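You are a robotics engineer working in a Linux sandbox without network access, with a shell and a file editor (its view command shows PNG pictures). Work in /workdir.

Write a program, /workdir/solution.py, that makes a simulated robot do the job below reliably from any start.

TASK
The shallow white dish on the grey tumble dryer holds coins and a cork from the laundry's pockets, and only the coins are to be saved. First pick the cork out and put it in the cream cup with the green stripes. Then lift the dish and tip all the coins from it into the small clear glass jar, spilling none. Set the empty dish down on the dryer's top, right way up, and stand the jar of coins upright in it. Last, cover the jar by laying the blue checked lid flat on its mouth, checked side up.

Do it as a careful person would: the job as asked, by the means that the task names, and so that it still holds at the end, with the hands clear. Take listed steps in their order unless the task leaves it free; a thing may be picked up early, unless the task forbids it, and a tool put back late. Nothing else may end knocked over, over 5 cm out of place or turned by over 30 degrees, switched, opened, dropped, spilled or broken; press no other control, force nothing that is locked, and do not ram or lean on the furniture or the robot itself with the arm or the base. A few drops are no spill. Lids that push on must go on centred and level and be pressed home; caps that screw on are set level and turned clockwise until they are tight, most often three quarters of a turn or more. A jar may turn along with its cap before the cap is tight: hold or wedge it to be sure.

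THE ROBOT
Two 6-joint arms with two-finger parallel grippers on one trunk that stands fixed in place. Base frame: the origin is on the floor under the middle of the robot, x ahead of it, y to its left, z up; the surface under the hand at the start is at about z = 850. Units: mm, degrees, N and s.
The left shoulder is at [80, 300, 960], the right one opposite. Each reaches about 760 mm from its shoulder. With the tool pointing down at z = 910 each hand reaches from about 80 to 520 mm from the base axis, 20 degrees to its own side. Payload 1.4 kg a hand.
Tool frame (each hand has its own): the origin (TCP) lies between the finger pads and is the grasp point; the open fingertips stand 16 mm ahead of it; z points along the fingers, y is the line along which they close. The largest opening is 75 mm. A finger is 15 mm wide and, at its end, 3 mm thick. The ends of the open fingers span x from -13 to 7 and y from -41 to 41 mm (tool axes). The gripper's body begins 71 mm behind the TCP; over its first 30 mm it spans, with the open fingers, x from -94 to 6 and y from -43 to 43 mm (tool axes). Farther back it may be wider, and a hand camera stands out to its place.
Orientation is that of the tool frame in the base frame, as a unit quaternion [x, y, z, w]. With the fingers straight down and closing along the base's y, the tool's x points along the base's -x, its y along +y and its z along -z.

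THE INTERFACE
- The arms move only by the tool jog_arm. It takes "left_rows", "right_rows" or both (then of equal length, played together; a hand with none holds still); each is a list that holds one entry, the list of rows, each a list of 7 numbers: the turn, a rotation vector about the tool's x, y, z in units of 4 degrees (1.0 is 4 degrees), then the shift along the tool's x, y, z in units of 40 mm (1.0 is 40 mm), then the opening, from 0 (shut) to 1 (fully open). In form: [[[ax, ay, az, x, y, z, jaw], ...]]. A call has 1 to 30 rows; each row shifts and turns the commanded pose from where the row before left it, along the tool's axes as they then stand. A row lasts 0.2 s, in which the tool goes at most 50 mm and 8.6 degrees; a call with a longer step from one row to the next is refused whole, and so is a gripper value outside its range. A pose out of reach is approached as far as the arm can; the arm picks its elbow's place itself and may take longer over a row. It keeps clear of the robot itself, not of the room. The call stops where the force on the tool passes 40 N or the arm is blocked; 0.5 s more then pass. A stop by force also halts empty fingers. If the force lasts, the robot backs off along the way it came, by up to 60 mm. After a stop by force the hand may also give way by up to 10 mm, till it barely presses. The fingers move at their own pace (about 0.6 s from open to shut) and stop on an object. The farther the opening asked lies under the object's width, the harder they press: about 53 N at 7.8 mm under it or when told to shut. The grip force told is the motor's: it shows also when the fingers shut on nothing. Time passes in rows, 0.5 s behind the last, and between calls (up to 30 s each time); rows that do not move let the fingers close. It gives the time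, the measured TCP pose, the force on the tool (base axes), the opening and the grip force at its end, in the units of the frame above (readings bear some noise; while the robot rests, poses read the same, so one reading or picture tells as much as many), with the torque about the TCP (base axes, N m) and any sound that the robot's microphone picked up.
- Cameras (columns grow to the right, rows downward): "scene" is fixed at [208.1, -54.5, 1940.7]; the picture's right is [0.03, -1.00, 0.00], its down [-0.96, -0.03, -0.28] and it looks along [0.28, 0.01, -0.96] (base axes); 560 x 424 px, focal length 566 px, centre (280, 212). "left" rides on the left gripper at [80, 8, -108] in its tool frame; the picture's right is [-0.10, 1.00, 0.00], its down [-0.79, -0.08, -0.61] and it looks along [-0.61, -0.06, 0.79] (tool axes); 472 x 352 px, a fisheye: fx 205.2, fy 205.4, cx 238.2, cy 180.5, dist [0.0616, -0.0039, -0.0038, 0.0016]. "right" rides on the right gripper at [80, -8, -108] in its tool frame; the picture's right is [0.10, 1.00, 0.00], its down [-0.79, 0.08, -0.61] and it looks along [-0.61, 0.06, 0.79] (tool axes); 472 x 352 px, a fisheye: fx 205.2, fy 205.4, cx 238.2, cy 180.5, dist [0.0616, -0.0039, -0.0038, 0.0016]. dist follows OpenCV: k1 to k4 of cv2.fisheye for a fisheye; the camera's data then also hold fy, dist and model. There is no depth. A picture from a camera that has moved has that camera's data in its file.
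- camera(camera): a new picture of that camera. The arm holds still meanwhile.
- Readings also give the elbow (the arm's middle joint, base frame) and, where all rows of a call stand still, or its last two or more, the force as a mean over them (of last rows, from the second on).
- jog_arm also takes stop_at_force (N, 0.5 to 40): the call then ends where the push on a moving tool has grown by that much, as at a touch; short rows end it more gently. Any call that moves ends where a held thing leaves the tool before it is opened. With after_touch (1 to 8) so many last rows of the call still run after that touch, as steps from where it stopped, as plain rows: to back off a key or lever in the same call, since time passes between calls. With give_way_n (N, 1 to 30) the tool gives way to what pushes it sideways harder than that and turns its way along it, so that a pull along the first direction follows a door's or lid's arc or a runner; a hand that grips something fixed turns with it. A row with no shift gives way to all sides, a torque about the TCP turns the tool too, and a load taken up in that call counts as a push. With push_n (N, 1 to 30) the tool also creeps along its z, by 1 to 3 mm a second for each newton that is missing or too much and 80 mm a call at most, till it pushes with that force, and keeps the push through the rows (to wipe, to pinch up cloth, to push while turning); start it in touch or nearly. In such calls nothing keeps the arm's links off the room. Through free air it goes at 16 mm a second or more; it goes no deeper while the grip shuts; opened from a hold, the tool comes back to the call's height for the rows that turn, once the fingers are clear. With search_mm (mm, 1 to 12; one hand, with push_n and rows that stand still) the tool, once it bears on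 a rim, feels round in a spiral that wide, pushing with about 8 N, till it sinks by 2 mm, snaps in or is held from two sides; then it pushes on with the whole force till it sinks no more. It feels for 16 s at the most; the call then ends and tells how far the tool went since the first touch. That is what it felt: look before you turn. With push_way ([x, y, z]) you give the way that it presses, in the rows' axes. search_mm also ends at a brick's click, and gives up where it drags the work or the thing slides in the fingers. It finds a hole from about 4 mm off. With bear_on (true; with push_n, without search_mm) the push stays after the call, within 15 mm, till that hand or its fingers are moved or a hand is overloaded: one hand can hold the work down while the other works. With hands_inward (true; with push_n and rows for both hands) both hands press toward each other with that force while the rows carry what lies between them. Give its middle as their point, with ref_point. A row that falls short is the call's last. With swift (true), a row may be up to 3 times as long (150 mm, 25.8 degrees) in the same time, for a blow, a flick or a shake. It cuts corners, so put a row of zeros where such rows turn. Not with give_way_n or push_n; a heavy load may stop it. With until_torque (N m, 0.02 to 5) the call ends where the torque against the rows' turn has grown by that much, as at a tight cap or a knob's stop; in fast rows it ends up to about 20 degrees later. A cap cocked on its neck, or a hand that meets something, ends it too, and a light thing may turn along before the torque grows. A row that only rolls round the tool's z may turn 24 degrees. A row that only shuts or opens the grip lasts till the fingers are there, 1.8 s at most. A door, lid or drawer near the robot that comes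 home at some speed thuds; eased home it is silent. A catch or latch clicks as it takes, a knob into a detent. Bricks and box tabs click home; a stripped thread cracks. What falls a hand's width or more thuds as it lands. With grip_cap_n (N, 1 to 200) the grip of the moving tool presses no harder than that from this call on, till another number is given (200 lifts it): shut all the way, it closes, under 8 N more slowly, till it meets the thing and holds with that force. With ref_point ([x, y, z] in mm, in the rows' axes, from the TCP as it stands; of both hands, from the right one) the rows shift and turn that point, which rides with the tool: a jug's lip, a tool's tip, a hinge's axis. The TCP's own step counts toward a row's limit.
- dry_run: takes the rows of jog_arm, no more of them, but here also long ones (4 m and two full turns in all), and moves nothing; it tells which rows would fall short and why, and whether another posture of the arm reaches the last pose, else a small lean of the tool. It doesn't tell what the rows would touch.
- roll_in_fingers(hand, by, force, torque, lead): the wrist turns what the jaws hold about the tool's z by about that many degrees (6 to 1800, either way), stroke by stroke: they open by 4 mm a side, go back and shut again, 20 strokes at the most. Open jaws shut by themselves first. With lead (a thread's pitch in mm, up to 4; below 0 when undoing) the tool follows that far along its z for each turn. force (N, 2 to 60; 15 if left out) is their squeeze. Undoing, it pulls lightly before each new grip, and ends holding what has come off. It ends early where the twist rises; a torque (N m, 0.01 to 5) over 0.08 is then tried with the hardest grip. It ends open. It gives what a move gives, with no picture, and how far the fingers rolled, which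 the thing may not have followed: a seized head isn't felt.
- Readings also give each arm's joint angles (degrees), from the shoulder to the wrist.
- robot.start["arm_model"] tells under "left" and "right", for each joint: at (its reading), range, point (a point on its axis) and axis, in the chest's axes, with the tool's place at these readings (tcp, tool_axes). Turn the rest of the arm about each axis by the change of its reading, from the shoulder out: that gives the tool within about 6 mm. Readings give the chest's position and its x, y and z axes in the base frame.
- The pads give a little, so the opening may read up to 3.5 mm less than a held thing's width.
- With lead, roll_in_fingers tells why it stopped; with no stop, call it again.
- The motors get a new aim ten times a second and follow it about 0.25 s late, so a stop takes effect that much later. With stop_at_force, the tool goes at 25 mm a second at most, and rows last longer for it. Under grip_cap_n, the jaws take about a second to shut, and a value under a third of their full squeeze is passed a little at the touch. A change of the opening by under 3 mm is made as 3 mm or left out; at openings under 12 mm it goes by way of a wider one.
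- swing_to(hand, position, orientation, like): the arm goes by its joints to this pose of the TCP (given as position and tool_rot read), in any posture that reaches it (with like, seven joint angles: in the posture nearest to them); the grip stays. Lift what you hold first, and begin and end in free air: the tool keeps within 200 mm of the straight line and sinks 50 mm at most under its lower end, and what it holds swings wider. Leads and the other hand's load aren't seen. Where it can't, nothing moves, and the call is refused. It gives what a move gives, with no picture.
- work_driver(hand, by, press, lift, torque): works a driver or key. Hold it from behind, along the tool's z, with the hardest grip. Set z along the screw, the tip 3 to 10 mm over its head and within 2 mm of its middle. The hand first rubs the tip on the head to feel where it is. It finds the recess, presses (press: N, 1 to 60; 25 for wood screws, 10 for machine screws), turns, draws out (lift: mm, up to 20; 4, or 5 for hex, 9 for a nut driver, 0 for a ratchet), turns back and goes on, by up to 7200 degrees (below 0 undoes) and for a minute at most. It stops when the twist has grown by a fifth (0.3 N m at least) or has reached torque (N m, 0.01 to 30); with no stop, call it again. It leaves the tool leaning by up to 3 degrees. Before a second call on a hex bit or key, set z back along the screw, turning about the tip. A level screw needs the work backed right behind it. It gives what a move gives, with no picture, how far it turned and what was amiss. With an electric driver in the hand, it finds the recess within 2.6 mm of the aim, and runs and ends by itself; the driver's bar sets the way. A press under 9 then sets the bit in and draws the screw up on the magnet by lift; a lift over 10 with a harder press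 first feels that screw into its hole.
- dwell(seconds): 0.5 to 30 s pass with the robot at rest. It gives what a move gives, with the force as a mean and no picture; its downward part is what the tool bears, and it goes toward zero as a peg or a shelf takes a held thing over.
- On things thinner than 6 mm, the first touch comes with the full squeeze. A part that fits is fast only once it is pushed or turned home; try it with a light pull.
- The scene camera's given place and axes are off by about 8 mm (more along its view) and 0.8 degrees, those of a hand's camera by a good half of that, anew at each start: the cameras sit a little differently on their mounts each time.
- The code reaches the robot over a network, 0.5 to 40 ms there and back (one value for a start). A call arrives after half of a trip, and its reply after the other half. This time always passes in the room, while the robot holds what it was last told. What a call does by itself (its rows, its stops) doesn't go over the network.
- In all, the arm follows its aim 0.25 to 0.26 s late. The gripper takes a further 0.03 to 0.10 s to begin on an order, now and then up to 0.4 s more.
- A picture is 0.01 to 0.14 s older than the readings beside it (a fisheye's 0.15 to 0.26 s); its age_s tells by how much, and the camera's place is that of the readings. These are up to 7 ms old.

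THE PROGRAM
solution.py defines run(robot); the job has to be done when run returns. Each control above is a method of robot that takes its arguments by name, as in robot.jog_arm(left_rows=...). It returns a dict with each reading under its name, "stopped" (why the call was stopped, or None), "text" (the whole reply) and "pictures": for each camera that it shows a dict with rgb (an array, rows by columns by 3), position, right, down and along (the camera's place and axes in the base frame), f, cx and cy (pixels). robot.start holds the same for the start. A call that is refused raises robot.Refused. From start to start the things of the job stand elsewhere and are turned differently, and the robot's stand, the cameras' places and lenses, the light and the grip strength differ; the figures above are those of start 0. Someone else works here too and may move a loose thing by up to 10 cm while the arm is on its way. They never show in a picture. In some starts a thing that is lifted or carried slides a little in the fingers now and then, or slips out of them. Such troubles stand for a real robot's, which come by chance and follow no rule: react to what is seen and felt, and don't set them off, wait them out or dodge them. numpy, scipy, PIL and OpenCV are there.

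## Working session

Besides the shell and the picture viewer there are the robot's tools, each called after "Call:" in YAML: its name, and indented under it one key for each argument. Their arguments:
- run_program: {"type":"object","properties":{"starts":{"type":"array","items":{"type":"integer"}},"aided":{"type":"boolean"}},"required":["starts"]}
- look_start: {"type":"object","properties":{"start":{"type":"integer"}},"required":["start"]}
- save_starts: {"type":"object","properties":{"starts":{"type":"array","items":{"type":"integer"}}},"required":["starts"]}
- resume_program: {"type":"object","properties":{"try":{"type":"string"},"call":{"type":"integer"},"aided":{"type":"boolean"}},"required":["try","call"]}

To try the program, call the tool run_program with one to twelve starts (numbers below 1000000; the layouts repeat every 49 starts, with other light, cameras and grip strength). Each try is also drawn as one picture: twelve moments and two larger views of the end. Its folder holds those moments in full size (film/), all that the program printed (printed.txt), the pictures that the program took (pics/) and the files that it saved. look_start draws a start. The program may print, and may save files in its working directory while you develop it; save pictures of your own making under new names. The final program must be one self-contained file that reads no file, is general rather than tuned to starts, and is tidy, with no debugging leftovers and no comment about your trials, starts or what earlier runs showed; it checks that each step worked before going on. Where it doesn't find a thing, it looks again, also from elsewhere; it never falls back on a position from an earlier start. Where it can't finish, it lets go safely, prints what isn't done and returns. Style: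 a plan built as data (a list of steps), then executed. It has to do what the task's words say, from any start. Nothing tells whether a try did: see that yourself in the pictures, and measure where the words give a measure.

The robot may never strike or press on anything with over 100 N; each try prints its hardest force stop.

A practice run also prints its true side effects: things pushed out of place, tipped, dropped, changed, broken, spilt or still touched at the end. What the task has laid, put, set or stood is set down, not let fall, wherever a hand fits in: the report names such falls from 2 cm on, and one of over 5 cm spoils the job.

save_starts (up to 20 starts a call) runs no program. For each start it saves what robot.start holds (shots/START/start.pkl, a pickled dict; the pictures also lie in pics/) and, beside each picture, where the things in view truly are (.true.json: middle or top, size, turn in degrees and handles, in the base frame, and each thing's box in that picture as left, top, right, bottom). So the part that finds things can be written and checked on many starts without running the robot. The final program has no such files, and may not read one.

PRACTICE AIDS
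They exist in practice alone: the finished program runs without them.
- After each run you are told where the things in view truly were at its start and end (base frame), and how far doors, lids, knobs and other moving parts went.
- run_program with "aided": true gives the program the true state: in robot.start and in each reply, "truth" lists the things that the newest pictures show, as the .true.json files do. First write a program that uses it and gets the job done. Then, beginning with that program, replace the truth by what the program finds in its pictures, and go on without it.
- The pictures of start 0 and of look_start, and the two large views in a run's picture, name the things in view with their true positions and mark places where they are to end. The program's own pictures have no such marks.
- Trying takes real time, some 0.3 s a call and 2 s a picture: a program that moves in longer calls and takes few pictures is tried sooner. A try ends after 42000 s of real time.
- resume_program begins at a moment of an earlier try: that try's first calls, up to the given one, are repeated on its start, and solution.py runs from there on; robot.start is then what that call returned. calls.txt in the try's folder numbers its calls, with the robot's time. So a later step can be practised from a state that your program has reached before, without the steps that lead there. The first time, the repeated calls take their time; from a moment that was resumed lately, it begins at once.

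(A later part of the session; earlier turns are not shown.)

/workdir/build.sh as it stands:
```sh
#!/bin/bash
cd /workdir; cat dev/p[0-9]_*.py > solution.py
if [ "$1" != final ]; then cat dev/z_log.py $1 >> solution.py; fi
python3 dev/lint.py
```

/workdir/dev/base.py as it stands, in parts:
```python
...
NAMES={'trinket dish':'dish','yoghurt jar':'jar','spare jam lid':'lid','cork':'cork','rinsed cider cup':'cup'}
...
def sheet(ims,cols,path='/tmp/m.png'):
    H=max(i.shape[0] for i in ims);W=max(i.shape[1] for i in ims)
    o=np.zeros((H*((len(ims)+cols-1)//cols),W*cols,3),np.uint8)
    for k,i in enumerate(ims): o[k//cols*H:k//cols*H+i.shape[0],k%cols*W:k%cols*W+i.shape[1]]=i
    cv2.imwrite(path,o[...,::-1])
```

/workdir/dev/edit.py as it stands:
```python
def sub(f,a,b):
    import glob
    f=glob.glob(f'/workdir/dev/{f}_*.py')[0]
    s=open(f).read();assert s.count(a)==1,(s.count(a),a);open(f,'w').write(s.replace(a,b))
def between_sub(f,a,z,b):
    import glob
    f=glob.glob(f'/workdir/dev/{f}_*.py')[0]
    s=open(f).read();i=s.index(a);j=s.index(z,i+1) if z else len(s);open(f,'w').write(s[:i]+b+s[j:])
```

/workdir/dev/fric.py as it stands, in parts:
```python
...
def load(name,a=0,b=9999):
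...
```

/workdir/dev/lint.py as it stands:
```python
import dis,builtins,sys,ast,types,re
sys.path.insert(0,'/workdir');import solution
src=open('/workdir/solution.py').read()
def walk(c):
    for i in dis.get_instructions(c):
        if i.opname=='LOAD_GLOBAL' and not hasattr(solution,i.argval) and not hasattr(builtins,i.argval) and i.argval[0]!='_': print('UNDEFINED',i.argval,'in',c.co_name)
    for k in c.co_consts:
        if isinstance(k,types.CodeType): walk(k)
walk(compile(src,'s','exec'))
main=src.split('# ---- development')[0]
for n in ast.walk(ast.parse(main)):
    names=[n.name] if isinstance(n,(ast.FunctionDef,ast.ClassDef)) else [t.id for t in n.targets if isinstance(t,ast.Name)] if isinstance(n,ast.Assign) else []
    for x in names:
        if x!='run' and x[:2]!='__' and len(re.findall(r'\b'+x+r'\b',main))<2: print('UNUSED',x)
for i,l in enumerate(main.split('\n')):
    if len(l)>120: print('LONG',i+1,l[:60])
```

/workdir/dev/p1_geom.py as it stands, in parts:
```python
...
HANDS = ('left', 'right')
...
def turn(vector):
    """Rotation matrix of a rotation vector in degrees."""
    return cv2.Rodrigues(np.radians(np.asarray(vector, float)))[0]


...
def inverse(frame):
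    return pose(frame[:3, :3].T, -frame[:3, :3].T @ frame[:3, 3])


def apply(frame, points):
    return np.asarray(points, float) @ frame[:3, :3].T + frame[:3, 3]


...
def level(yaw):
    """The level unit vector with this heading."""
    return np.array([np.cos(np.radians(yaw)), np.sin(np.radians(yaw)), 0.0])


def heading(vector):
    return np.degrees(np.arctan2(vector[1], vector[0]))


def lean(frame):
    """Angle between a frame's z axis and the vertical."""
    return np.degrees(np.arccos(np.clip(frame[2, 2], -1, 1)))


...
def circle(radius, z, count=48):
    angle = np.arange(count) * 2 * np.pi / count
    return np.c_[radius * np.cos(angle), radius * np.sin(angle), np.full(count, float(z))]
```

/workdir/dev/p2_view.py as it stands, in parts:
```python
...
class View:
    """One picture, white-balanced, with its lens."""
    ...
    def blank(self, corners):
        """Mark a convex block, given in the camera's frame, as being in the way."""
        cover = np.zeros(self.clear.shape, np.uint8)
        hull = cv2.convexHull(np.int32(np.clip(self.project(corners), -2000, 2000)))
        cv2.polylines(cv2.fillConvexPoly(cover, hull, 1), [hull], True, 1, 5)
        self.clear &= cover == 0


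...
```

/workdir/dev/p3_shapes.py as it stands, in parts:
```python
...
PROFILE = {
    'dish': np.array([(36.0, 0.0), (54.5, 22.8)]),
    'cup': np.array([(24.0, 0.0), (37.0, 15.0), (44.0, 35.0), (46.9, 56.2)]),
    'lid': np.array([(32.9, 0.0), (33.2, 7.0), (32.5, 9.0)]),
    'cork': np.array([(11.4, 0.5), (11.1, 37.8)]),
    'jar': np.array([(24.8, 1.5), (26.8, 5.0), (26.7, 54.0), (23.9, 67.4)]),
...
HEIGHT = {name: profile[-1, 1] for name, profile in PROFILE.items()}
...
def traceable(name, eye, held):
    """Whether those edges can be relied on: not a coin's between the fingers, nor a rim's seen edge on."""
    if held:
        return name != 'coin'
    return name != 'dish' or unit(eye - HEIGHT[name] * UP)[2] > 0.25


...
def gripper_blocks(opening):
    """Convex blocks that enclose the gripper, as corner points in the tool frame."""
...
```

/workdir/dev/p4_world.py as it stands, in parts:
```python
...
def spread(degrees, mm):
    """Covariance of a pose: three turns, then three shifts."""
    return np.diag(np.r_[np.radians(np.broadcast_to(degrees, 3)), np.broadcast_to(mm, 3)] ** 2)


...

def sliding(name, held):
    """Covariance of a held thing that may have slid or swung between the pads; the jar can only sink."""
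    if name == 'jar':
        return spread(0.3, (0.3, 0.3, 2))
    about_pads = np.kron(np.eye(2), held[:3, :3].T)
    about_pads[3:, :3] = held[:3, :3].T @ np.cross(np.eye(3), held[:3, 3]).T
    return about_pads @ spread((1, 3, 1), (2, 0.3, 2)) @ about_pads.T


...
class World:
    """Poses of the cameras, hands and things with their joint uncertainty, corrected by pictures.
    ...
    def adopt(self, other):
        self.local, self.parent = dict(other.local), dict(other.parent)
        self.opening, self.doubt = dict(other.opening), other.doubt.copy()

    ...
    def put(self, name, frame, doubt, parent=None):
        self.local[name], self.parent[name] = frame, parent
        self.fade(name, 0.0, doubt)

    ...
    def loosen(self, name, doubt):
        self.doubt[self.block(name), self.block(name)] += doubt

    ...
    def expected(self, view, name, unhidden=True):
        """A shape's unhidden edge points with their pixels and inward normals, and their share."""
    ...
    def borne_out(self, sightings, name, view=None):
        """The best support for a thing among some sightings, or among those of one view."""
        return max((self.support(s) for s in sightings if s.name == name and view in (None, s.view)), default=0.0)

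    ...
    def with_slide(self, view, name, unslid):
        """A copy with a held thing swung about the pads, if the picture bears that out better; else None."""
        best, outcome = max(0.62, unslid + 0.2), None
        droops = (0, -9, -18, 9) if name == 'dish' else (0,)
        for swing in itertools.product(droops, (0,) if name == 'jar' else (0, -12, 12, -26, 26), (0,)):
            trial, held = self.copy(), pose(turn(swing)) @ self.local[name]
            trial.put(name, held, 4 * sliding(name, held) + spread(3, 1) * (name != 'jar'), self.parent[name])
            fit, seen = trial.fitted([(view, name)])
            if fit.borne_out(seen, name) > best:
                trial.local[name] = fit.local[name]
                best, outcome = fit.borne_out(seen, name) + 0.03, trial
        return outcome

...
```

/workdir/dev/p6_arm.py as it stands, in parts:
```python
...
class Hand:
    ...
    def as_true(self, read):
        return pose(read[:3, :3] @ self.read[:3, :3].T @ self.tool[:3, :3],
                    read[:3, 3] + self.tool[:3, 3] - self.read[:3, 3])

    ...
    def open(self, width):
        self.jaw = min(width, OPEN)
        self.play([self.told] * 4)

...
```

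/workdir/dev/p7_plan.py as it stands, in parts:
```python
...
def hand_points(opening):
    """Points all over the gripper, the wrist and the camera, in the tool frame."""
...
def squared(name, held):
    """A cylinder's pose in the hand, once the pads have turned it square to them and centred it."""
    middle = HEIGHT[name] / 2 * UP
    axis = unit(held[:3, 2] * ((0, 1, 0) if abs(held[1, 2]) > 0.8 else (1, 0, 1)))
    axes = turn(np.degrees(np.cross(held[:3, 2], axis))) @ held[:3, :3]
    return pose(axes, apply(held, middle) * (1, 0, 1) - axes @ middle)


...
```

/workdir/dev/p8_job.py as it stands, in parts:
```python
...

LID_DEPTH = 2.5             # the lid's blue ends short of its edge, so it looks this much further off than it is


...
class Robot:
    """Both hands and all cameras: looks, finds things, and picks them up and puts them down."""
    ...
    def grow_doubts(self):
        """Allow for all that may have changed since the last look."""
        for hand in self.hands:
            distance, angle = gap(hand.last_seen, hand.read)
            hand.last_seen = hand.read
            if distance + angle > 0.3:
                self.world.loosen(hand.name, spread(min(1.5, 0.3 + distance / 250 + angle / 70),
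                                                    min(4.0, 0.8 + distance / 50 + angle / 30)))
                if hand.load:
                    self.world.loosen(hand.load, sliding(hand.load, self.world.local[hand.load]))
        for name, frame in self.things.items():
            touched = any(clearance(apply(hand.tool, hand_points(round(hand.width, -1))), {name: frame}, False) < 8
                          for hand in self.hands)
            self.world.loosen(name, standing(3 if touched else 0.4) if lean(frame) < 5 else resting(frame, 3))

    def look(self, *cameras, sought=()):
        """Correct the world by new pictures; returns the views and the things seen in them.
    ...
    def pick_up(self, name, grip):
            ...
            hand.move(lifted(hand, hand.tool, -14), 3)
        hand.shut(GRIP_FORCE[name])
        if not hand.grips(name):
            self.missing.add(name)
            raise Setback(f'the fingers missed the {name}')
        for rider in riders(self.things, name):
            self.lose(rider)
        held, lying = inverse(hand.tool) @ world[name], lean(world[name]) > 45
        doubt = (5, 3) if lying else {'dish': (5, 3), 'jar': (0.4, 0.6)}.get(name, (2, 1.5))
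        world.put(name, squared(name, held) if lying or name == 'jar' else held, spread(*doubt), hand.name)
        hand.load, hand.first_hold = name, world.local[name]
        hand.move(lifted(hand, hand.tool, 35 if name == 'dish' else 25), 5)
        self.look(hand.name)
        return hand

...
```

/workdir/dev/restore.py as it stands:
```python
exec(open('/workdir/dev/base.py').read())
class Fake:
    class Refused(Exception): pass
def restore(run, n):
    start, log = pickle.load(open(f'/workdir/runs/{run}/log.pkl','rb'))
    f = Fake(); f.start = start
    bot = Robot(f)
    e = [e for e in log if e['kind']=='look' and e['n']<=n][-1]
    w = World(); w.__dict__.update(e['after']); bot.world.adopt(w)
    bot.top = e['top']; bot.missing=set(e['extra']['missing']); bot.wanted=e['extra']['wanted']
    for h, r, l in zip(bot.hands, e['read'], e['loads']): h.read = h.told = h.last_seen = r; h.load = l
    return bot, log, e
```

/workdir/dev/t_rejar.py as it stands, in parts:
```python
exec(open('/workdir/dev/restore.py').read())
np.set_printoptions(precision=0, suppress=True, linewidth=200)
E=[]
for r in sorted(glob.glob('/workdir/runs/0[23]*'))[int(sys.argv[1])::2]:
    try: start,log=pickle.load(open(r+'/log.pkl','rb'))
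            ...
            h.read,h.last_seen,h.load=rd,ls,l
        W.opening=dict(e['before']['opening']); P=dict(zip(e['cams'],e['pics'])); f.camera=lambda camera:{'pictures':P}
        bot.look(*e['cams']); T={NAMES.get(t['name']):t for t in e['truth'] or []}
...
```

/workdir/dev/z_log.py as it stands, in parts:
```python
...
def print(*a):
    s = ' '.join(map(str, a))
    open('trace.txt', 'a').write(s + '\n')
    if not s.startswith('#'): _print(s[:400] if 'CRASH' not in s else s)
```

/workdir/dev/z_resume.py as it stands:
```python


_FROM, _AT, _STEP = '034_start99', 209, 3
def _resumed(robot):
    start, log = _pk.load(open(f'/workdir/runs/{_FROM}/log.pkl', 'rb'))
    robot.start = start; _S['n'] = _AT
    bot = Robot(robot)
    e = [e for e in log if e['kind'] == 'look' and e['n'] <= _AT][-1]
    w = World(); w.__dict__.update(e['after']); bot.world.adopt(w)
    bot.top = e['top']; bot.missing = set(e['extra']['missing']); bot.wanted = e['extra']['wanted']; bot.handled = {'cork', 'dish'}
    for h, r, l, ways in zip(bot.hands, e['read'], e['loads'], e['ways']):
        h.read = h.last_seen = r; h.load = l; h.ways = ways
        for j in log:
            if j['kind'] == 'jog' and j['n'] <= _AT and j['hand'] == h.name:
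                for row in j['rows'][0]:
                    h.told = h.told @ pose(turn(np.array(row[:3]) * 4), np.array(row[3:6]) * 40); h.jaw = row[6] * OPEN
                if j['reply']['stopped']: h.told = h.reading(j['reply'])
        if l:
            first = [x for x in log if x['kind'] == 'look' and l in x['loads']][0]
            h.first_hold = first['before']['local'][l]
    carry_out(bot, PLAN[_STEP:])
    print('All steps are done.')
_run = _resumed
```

```bash
cd /workdir && sed "s/^E=\[\]/E=[]; _t=traceable; traceable=lambda n,e,h: False if h and n=='jar' else _t(n,e,h)/" dev/t_rejar.py > /tmp/t_c.py
(OMP_NUM_THREADS=1 timeout 550 python3 /tmp/t_c.py 0 > /tmp/r0 2>&1 &  OMP_NUM_THREADS=1 timeout 550 python3 /tmp/t_c.py 1 > /tmp/r1 2>&1; wait); cat /tmp/r0 /tmp/r1; grep -h "stack>.*jar" runs/026_start68/trace.txt runs/035_start99/trace.txt | grep -v take_stock | grep -v "lid\[[^]]*\]t" | sed 's/succeeds>//; s/| dp.* w / w /; s/ lid\[.*//' | awk 'NR<=7 || (NR>11 && NR<20)' | cut -c1-160
```

```text
021_start2 new 6 old 0 true 6 [ 4. -2. -2.] [ 2. -1. -0.]
034_start108 new 13 old 0 true 12 [0. 0. 0.] [-7. -2.  8.]
035_start99 new 2 old 1 true 2 [ 6. -1. -2.] [-1.  0. -5.]
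29 lean err new/old 0.4 1.7 rms new [1.5, 0.9, 1.2] old [1.9, 1.2, 2.1]
020_start16 new 6 old 1 true 6 [ 2. -2. -3.] [-1.  0. -2.]
022_start27 new 6 old 0 true 6 [ 4.  0. -0.] [ 1. -0.  4.]
026_start68 new 2 old 0 true 1 [ 6. -2. -0.] [-2.  1. -0.]
034_start103 new 8 old 1 true 8 [ 6. -2. -1.] [-2.  1. -3.]
036_start99 new 3 old 12 true 4 [ 1.  0. -1.] [ 1. -0. -1.]
28 lean err new/old 0.4 1.8 rms new [2.1, 1.0, 1.3] old [1.5, 1.1, 1.9]
#186 214.2s stack>take>pick_up l:cup0.92 l:lid0.99 l:jar0.77  w 74.9 dish[-5 -4 -1] jar[-4 -4 -2]
#192 218.7s stack>take>pick_up>home_in l:cup0.93 l:lid1.00 l:jar0.72  w 74.9 dish[-5 -4 -1] jar[-4 -4 -2]
#195 221.8s stack>take>pick_up>home_in l:cup0.97 l:lid0.97 l:jar0.52  w 74.9 dish[-5 -4 -1] jar[-2 -7 -1]
#202 226.4s stack>take>pick_up>home_in l:cup0.90 l:lid0.95 l:jar0.58  w 74.9 dish[-5 -4 -1] jar[-2 -7 -1]
#206 231.7s stack>take>pick_up l:cup0.87 l:lid0.97  w 51.4 dish[-5 -4 -1] jar[-2 -6 -2]t1/1
#210 236.5s stack>stand>put_down l:dish0.91 s:dish1.00 s:cup1.00 l:lid0.92 s:lid1.00 l:jar0.83  w 50.0 dish[-5 -3 -1] jar[-7 -3  0]t2/1
#214 239.3s stack>stand>put_down>home_in l:dish1.00 l:lid0.87 l:jar0.68  w 49.3 dish[-5 -3 -1] jar[-7 -2 -1]t1/0
#245 270.9s stack>take>pick_up>home_in l:dish0.80 l:cup0.77 l:lid0.92 l:jar0.72  w 74.9 dish[-6 -4  0] jar[-6 -1  0]
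#253 277.1s stack>take>pick_up>home_in l:dish0.67 l:cup1.00 l:lid0.81  w 74.9 dish[-6 -4  0] jar[-6 -1  0]
#281 306.5s stack>stand>put_down l:dish1.00 l:cup0.83 l:lid0.98 l:jar0.90  w 74.5 dish[-5 -3  0] jar[-6 -1  0]
#235 305.9s stack>take>pick_up l:cup0.62 l:lid1.00 l:jar0.58  w 74.5 dish[-7 -2 -1] jar[-7 -3 -1]
#239 309.3s stack>take>pick_up>home_in l:cup0.64 l:lid0.98 l:jar0.53  w 74.5 dish[-7 -2 -1] jar[-7 -3 -1]
#244 313.8s stack>take>pick_up>home_in l:cup0.74 l:lid0.98 l:jar0.48  w 74.5 dish[-8 -2 -1] jar[-7 -3 -1]
#249 318.3s stack>take>pick_up>home_in l:cup0.50 l:lid1.00 l:jar0.71  w 74.5 dish[-8 -2 -1] jar[-5 -7 -1]
#252 320.1s stack>take>pick_up>home_in l:cup0.63 l:lid1.00 l:jar0.55  w 74.5 dish[-8 -2 -1] jar[-5 -6 -1]
```

```bash
cd /workdir && cat > /tmp/e.py <<'EOF'
exec(open('/workdir/dev/edit.py').read())
sub('p4', '''def sliding(name, held):
    """Covariance of a held thing that may have slid or swung between the pads; the jar can only sink."""
    if name == 'jar':
        return spread(0.3, (0.3, 0.3, 2))
''', '''def sliding(held):
    """Covariance of a held thing that may have slid or swung between the pads."""
''')
sub('p4', '''        droops = (0, -9, -18, 9) if name == 'dish' else (0,)
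        for swing in itertools.product(droops, (0,) if name == 'jar' else (0, -12, 12, -26, 26), (0,)):
''', '''        for swing in itertools.product((0, -9, -18, 9) if name == 'dish' else (0,), (0, -12, 12, -26, 26), (0,)):
''')
sub('p4', "4 * sliding(name, held) + spread(3, 1) * (name != 'jar')", "4 * sliding(held) + spread(3, 1)")
sub('p8', "sliding(hand.load, self.world.local[hand.load])", "sliding(self.world.local[hand.load])")
sub('p8', '''        doubt = (5, 3) if lying else {'dish': (5, 3), 'jar': (0.4, 0.6)}.get(name, (2, 1.5))
        world.put(name, squared(name, held) if lying or name == 'jar' else held, spread(*doubt), hand.name)
''', '''        doubt = spread(5, 3) if lying or name == 'dish' else spread(2, 1.5)
        world.put(name, squared(name, held) if lying or name == 'jar' else held, doubt, hand.name)
''')
sub('p3', '''    """Whether those edges can be relied on: not a coin's between the fingers, nor a rim's seen edge on."""
    if held:
        return name != 'coin'
''', '''    """Whether those edges can be relied on: not metal or glass between the fingers, nor a rim seen edge on."""
    if held:
        return name not in ('coin', 'jar')
''')
sub('p8', "hand_points(round(hand.width, -1))), {name: frame}, False) < 8", "hand_points(hand.width // 10 * 10)), {name: frame}, False) < 5")
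EOF
python3 /tmp/e.py && ./build.sh dev/z_resume.py
```

```text
(no output)
```

Call:
resume_program:
  try: "034_start99"
  call: 209
  aided: true

```text
start 99: the program ran to its end; ended at 398 s after 117 calls; force stops 0; side effects: none; picture: runs/037_start99/film.png
truly, at the start (base frame, mm): cork middle [692.0, -152.0, 878.0], turned -90.0 degrees; rinsed cider cup middle [792.0, 71.0, 879.0], turned -134.0 degrees; trinket dish middle [680.0, -170.0, 862.0], turned -90.0 degrees; yoghurt jar middle [610.0, 66.0, 884.0], turned -80.0 degrees; coin middle [674.0, -184.0, 863.0], turned -170.0 degrees; coin middle [696.0, -186.0, 861.0], turned -51.0 degrees; tumble dryer top top [585.0, 0.0, 850.0], turned -90.0 degrees; spare jam lid middle [718.0, 240.0, 855.0], turned 116.0 degrees; tumble dryer water tank middle [368.0, 188.0, 768.0], slid to 0.0 (shut 0.0, open 200.0); tumble dryer program dial middle [286.0, 5.0, 776.0], turned to 0.0 degrees (shut 0.0, open 315.0); guest towel middle [570.0, 650.0, 861.0], its own corners [[354.0, 776.0, 853.0], [355.0, 768.0, 859.0], [352.0, 763.0, 864.0], [370.0, 770.0, 870.0]], 26% lying open
truly, at the end (base frame, mm): cork middle [796.0, 82.0, 874.0], turned -73.0 degrees; rinsed cider cup middle [792.0, 71.0, 879.0], turned -134.0 degrees; trinket dish middle [502.0, 177.0, 862.0], turned -56.0 degrees; yoghurt jar middle [504.0, 178.0, 892.0], turned -74.0 degrees; coin middle [499.0, 186.0, 863.0], turned 166.0 degrees; coin middle [508.0, 175.0, 865.0], turned -47.0 degrees; coin middle [492.0, 188.0, 876.0], turned 84.0 degrees; tumble dryer top top [585.0, 0.0, 850.0], turned -90.0 degrees; spare jam lid middle [497.0, 176.0, 931.0], turned 105.0 degrees; guest towel middle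 [570.0, 650.0, 861.0], its own corners [[354.0, 776.0, 853.0], [355.0, 768.0, 859.0], [352.0, 763.0, 864.0], [370.0, 770.0, 870.0]], 26% lying open; tumble dryer start button middle [294.0, -255.0, 760.0], slid to -0.0 (shut 0.0, open 2.0); tumble dryer water tank middle [368.0, 188.0, 768.0], slid to 0.0 (shut 0.0, open 200.0)
truly, parts that move: tumble dryer water tank slides from 0 (shut) to 200 (open) mm: 0 at the start, 0 to 0 on the way, 0 at the end; tumble dryer program dial turns from 0 (shut) to 315 (open) degrees: 0 at the start, 0 to 0 on the way, 0 at the end; washing machine power button slides from 0 (shut) to 2 (open) mm: -0 at the start, -0 to -0 on the way, -0 at the end; washing machine start button slides from 0 (shut) to 2 (open) mm: -0 at the start, -0 to -0 on the way, -0 at the end; washing machine program dial turns from 0 (shut) to 315 (open) degrees: 0 at the start, 0 to 0 on the way, 0 at the end; washing machine soap drawer slides from 0 (shut) to 200 (open) mm: 0 at the start, 0 to 0 on the way, 0 at the end; tumble dryer start button slides from 0 (shut) to 2 (open) mm: -0 at the start, -0 to -0 on the way, -0 at the end
All steps are done.
```

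```bash
cd /workdir && sed -n '/stack>survey/,$p' runs/037_start99/trace.txt | sed 's/succeeds>//; s/| dp.* w / w /; s/[ls]:cup[0-9.]* //g' | cut -c1-190
```

```text
#239 306.5s stack>survey>take_stock s:dish1.00 s:lid1.00 s:jar0.81 dish[-6 -4 -1] jar[-4 -4 -1] lid[-6 -5  0]
#242 313.2s stack>take>pick_up l:lid1.00 l:jar0.64  w 74.9 dish[-6 -4 -1] jar[-5 -4 -1] lid[-6 -4  0]
#243 313.2s stack>take>pick_up>take_stock s:lid1.00 dish[-6 -4 -1] jar[-5 -4 -1] lid[-6 -4  0]
#246 315.9s stack>take>pick_up>home_in l:lid0.98 l:jar0.52  w 74.9 dish[-6 -4 -1] jar[-5 -4 -1] lid[-6 -4  0]
#255 323.3s stack>take>pick_up>home_in l:lid0.98 l:jar0.62  w 74.9 dish[-6 -4 -1] jar[-5 -5 -1] lid[-6 -4 -1]
#261 330.2s stack>take>pick_up l:lid1.00  w 52.1 dish[-6 -4 -1] jar[-6 -6  0]t2/1 lid[-6 -4 -1]
#265 335.6s stack>stand>put_down l:dish0.91 s:dish1.00 l:lid0.93 s:lid1.00  w 52.1 dish[-6 -4 -1] jar[-5 -4  0]t1/0 lid[-6 -4 -1]
#266 335.6s stack>stand>put_down>take_stock s:dish1.00 s:lid1.00 dish[-6 -4 -1] jar[-5 -4  0]t1/0 lid[-6 -5 -1]
#269 337.8s stack>stand>put_down>home_in l:dish0.98 l:lid0.93  w 52.1 dish[-6 -4 -1] jar[-5 -4  1]t0/1 lid[-6 -4 -1]
#272 340.2s stack>stand>put_down l:dish1.00 l:lid1.00  w 52.1 dish[-6 -4 -1] jar[-5 -4  1]t0/1 lid[-6 -4 -1]
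#278 346.6s stack>stand>put_down l:dish1.00 l:lid1.00 l:jar0.81  w 74.9 dish[-6 -5 -1] jar[-7 -5  0] lid[-6 -5 -1]
#281 351.1s stacked>survey>take_stock s:dish1.00 s:lid1.00 s:jar0.98 dish[-6 -5 -1] jar[-6 -5  0] lid[-6 -5 -1]
#282 351.1s stack>survey>take_stock s:dish1.00 s:lid1.00 s:jar1.00 dish[-6 -5 -1] jar[-6 -5  0] lid[-6 -5 -1]
#285 356.6s stack>take>pick_up l:lid0.99  w 74.9 dish[-6 -5 -1] jar[-6 -5  0] lid[-6 -5 -1]
#286 356.6s stack>take>pick_up>take_stock s:dish1.00 s:jar0.98 dish[-6 -5 -1] jar[-6 -4  0] lid[-6 -5 -1]
#289 359.4s stack>take>pick_up>home_in l:lid0.93  w 74.9 dish[-6 -5 -1] jar[-6 -4  0] lid[-6 -4 -1]
#296 365.0s stack>take>pick_up>home_in l:lid1.00  w 74.9 dish[-6 -5 -1] jar[-6 -4  0] lid[-5 -6 -1]
#305 376.1s stack>take>pick_up l:lid1.00  w 64.8 dish[-6 -5 -1] jar[-6 -4  0] lid[-5 -7 -1]t0/0
#309 380.7s stack>stand>put_down l:dish1.00 s:dish1.00 l:lid1.00 l:jar0.85  w 64.8 dish[-6 -4  0] jar[-7 -4 -1] lid[-1 -6 -2]t1/2
#310 380.7s stack>stand>put_down>take_stock s:dish1.00 dish[-6 -4  0] jar[-7 -4 -1] lid[-1 -6 -2]t1/2
#315 385.0s stack>stand>put_down>home_in l:dish1.00 l:lid1.00 l:jar0.72  w 64.8 dish[-6 -4  0] jar[-7 -4 -1] lid[ 0 -6 -1]t0/1
#319 388.9s stack>stand>put_down l:dish1.00 l:lid1.00 l:jar0.71  w 64.8 dish[-6 -5  0] jar[-8 -4 -1] lid[-1 -6 -2]t1/1
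#323 393.3s stack>stand>put_down l:dish1.00 l:lid0.99 l:jar0.96  w 74.9 dish[-5 -5  0] jar[-7 -4  0] lid[-3 -5 -1]
#326 397.8s stacked>survey>take_stock s:dish1.00 s:lid1.00 dish[-6 -5  0] jar[-8 -3 -1] lid[-5 -4 -1]
All steps are done.
```

```bash
cd /workdir && cat > dev/t_lid.py <<'EOF'
exec(open('/workdir/dev/restore.py').read())
np.set_printoptions(precision=1, suppress=True, linewidth=200)
R=[];N=[]
for r in sorted(glob.glob('/workdir/runs/0[23]*')):
    if r[14:17] in('027','028','029','020'): continue
    try: start,log=pickle.load(open(r+'/log.pkl','rb'))
    except Exception: continue
    L=[e for e in log if e.get('kind')=='look']; es=[e for e in L if 'lid' in e.get('loads',[])]
    if len(es)<4 or len(es)>7: continue
    hn=HANDS[es[0]['loads'].index('lid')]
    def err(e,name,key='after'):
        w=World(); w.__dict__.update(e[key]); T={NAMES.get(t['name']):t for t in e['truth'] or []}
        d=(apply(w[name],(0,0,HEIGHT[name]/2))-T[name]['centre'])-(apply(w['dish'],(0,0,12))-T['dish']['centre'])
        return d@level(heading(w[hn][:3,2]))
    try:
        T={NAMES.get(t['name']):t for t in L[-1]['truth']}; w=World(); w.__dict__.update(es[-1]['after']); y=heading(w[hn][:3,2])
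        d=np.subtract(T['lid']['centre'],T['jar']['centre'])
        R.append([err(es[0],'lid','before'),err(es[0],'lid'),err(es[1],'lid'),err(es[-1],'lid'),err(es[-1],'jar'),d@level(y),d@level(y+90),np.degrees(np.arcsin(-w[hn][2,2]))]); N.append(r[14:])
    except KeyError: pass
R=np.array(R); print(len(R),'cols: before look, after pick, first carry, last, jar last, end along, end across, pitch'); print(R.mean(0),R.std(0))
for n,r in zip(N,R):
    if np.hypot(r[5],r[6])>2.9: print(n,r)
print(np.polyfit(R[:,7],R[:,3],1).tolist())
EOF
timeout 500 python3 dev/t_lid.py
```

```text
43 cols: before look, after pick, first carry, last, jar last, end along, end across, pitch
[-0.   0.6  2.4  2.9 -0.7 -0.5 -0.6 55.4] [ 1.4  1.4  1.5  1.2  0.8  1.8  1.2 10.3]
021_start2 [ 0.2  0.4 -0.5  1.3  0.4  2.1 -2.4 37.8]
022_start28 [ 0.7  0.8 -0.1  1.   0.3  2.5 -1.9 38.8]
022_start50 [-2.3 -1.1  5.   6.2 -1.4 -6.3 -0.4 40.9]
022_start54 [ 2.   2.4  5.1  5.1 -1.6 -4.4  0.5 41.9]
026_start53 [-0.6  0.7  4.7  4.7 -0.4 -3.2 -0.1 50.6]
034_start112 [ 0.9  1.7  5.4  4.7  0.  -0.7 -2.9 38.9]
037_start99 [ 1.2  1.7  5.4  5.2 -1.8 -6.  -4.1 40. ]
[-0.06864989321871234, 6.654748655038525]
```

```bash
cd /workdir && cat > /tmp/a.py <<'EOF'
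exec(open('/workdir/dev/restore.py').read())
ims=[]
for r in ('037_start99','022_start50','022_start28','026_start53'):
    start,log=pickle.load(open(f'/workdir/runs/{r}/log.pkl','rb'))
    es=[e for e in log if e.get('kind')=='look' and 'lid' in e['loads']]
    for e in (es[0],es[-1]):
        w=World(); w.__dict__.update(e['after']); c=e['cams'][0]; p=e['pics'][0]; v=View(c+' eye',p); s=4
        im=cv2.resize(np.asarray(p['rgb']),None,fx=s,fy=s,interpolation=cv2.INTER_CUBIC)
        for b in gripper_blocks(w.opening[c]): v.blank(apply(inverse(w[v.frame])@w[c],b))
        px=w.expected(v,'lid')[1]
        for u in px: cv2.circle(im,np.int32((u+.5)*s),1,(0,255,0),-1)
        u=np.int32(px.mean(0)*s); ims.append(im[u[1]-80:u[1]+80,u[0]-280:u[0]+280])
sheet(ims,2)
EOF
python3 /tmp/a.py
```

```text
(no output)
```

View /tmp/m.png

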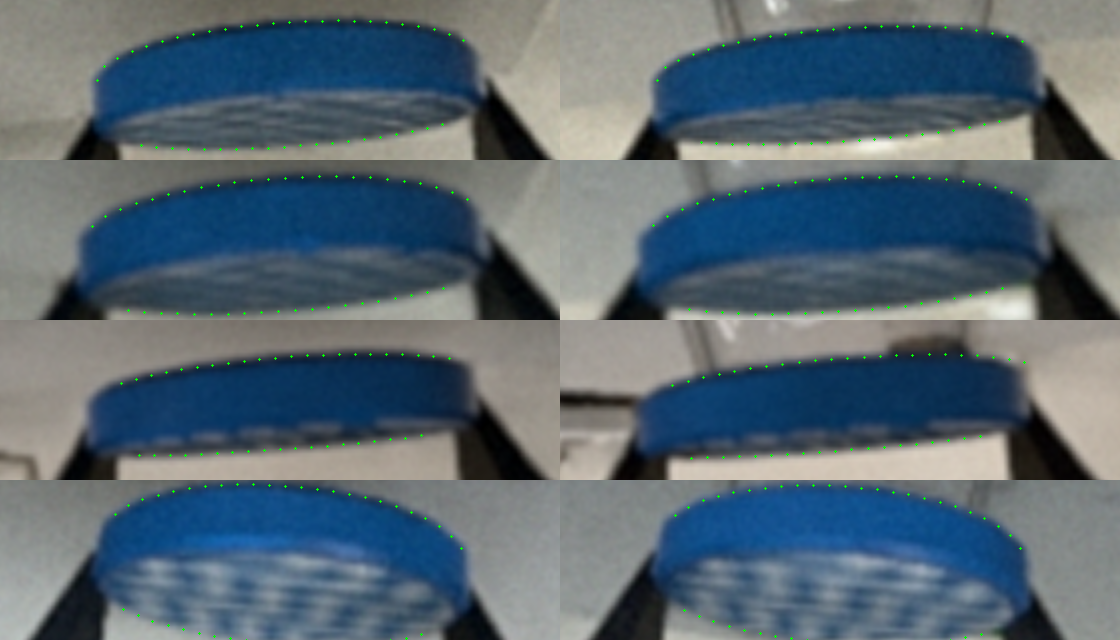

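```bash
cd /workdir && cat > dev/t_relid.py <<'EOF'
exec(open('/workdir/dev/restore.py').read())
np.set_printoptions(precision=1, suppress=True, linewidth=200)
S0,S1=float(sys.argv[1]),float(sys.argv[2])
def sliding(held):
    about_pads = np.kron(np.eye(2), held[:3, :3].T)
    about_pads[3:, :3] = held[:3, :3].T @ np.cross(np.eye(3), held[:3, 3]).T
    return about_pads @ spread((1, 3, 1), (S1, 0.3, S1)) @ about_pads.T if S1 else spread(2,(0.2,0.2,1))
E=[];N=[]
for r in sorted(glob.glob('/workdir/runs/0[23]*')):
    if r[14:17] in('027','028','029','020'): continue
    try: start,log=pickle.load(open(r+'/log.pkl','rb'))
    except Exception: continue
    es=[e for e in log if e.get('kind')=='look' and 'lid' in e.get('loads',[])]
    if len(es)<4 or len(es)>7: continue
    f=Fake(); f.start=start; bot=Robot(f); w=World(); w.__dict__.update(es[0]['before'])
    d=np.eye(len(bot.world.doubt)); n=len(w.doubt); d[:n,:n]=w.doubt; w.doubt=d; bot.world.adopt(w); W=bot.world; hn=W.parent['lid']
    W.put('lid',squared('lid',W.local['lid']),spread(2,S0),hn)
    for k,e in enumerate(es):
        for h,rd,ls,l in zip(bot.hands,e['read'],e['last_seen'],e['loads']):
            if k: W.local[h.name]=h.as_true(rd)
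            h.read,h.last_seen,h.load=rd,ls,l
        W.opening=dict(e['before']['opening']); P=dict(zip(e['cams'],e['pics'])); f.camera=lambda camera:{'pictures':P}
        seen=bot.look(*e['cams'])[1]
    T={NAMES.get(t['name']):t for t in e['truth'] or []}
    if 'jar' in T and 'lid' in T:
        o=World(); o.__dict__.update(e['after']); y=heading(W[hn][:3,2])
        rel=lambda w:turn([0,0,-y])@((apply(w['lid'],(0,0,4.5))-T['lid']['centre'])-(apply(w['jar'],(0,0,34))-T['jar']['centre']))
        E.append([*rel(W),lean(W['lid'])-T['lid']['tilt'],W.borne_out(seen,'lid'),*rel(o)]); N.append(r[14:])
E=np.array(E); print(sys.argv[1:],len(E),'mean',E.mean(0),'sd',E.std(0),'min sup',E[:,4].min().round(2))
for n,e in zip(N,E):
    if np.hypot(e[0]-E[:,0].mean(),e[1])>3.3: print('  ',n,e)
EOF
(OMP_NUM_THREADS=1 timeout 550 python3 dev/t_relid.py 0.6 0.4 > /tmp/r0 2>&1 &  OMP_NUM_THREADS=1 timeout 550 python3 dev/t_relid.py 0.3 0 > /tmp/r1 2>&1; wait); cat /tmp/r0 /tmp/r1
```

```text
['0.6', '0.4'] 43 mean [ 3.4 -0.  -1.4 -0.2  1.   3.6 -0.  -1.5] sd [1.  0.5 0.6 0.5 0.  1.5 0.5 0.6] min sup 0.86
['0.3', '0'] 43 mean [ 3.2 -0.1 -1.3 -0.2  1.   3.6 -0.  -1.5] sd [0.9 0.5 0.6 0.5 0.  1.5 0.5 0.6] min sup 0.86
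```

```bash
cd /workdir && cat > /tmp/e.py <<'EOF'
exec(open('/workdir/dev/edit.py').read())
sub('p4', "def sliding(held):", "def sliding(held, mm):")
sub('p4', "spread((1, 3, 1), (2, 0.3, 2))", "spread((1, 3, 1), (mm, 0.3, mm))")
sub('p4', "4 * sliding(held) +", "4 * sliding(held, 2) +")
sub('p8', "                    self.world.loosen(hand.load, sliding(self.world.local[hand.load]))",
 "                    self.world.loosen(hand.load, sliding(self.world.local[hand.load], CREEP[hand.load]))")
sub('p8', "LID_DEPTH = 2.5             # the lid's blue ends short of its edge, so it looks this much further off than it is\n",
 "LID_DEPTH = 3.2             # the lid's blue ends short of its edge, so it looks this much further off than it is\n"
 "CREEP = {**dict.fromkeys(PROFILE, 2.0), 'lid': 0.4}     # how far a held thing tends to move between two looks\n")
sub('p8', '''        doubt = spread(5, 3) if lying or name == 'dish' else spread(2, 1.5)
        world.put(name, squared(name, held) if lying or name == 'jar' else held, doubt, hand.name)
''', '''        doubt = spread(5, 3) if lying or name == 'dish' else spread(2, 0.6 if name == 'lid' else 1.5)
        world.put(name, squared(name, held) if lying or name in ('jar', 'lid') else held, doubt, hand.name)
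''')
EOF
python3 /tmp/e.py && ./build.sh
```

```text
(no output)
```

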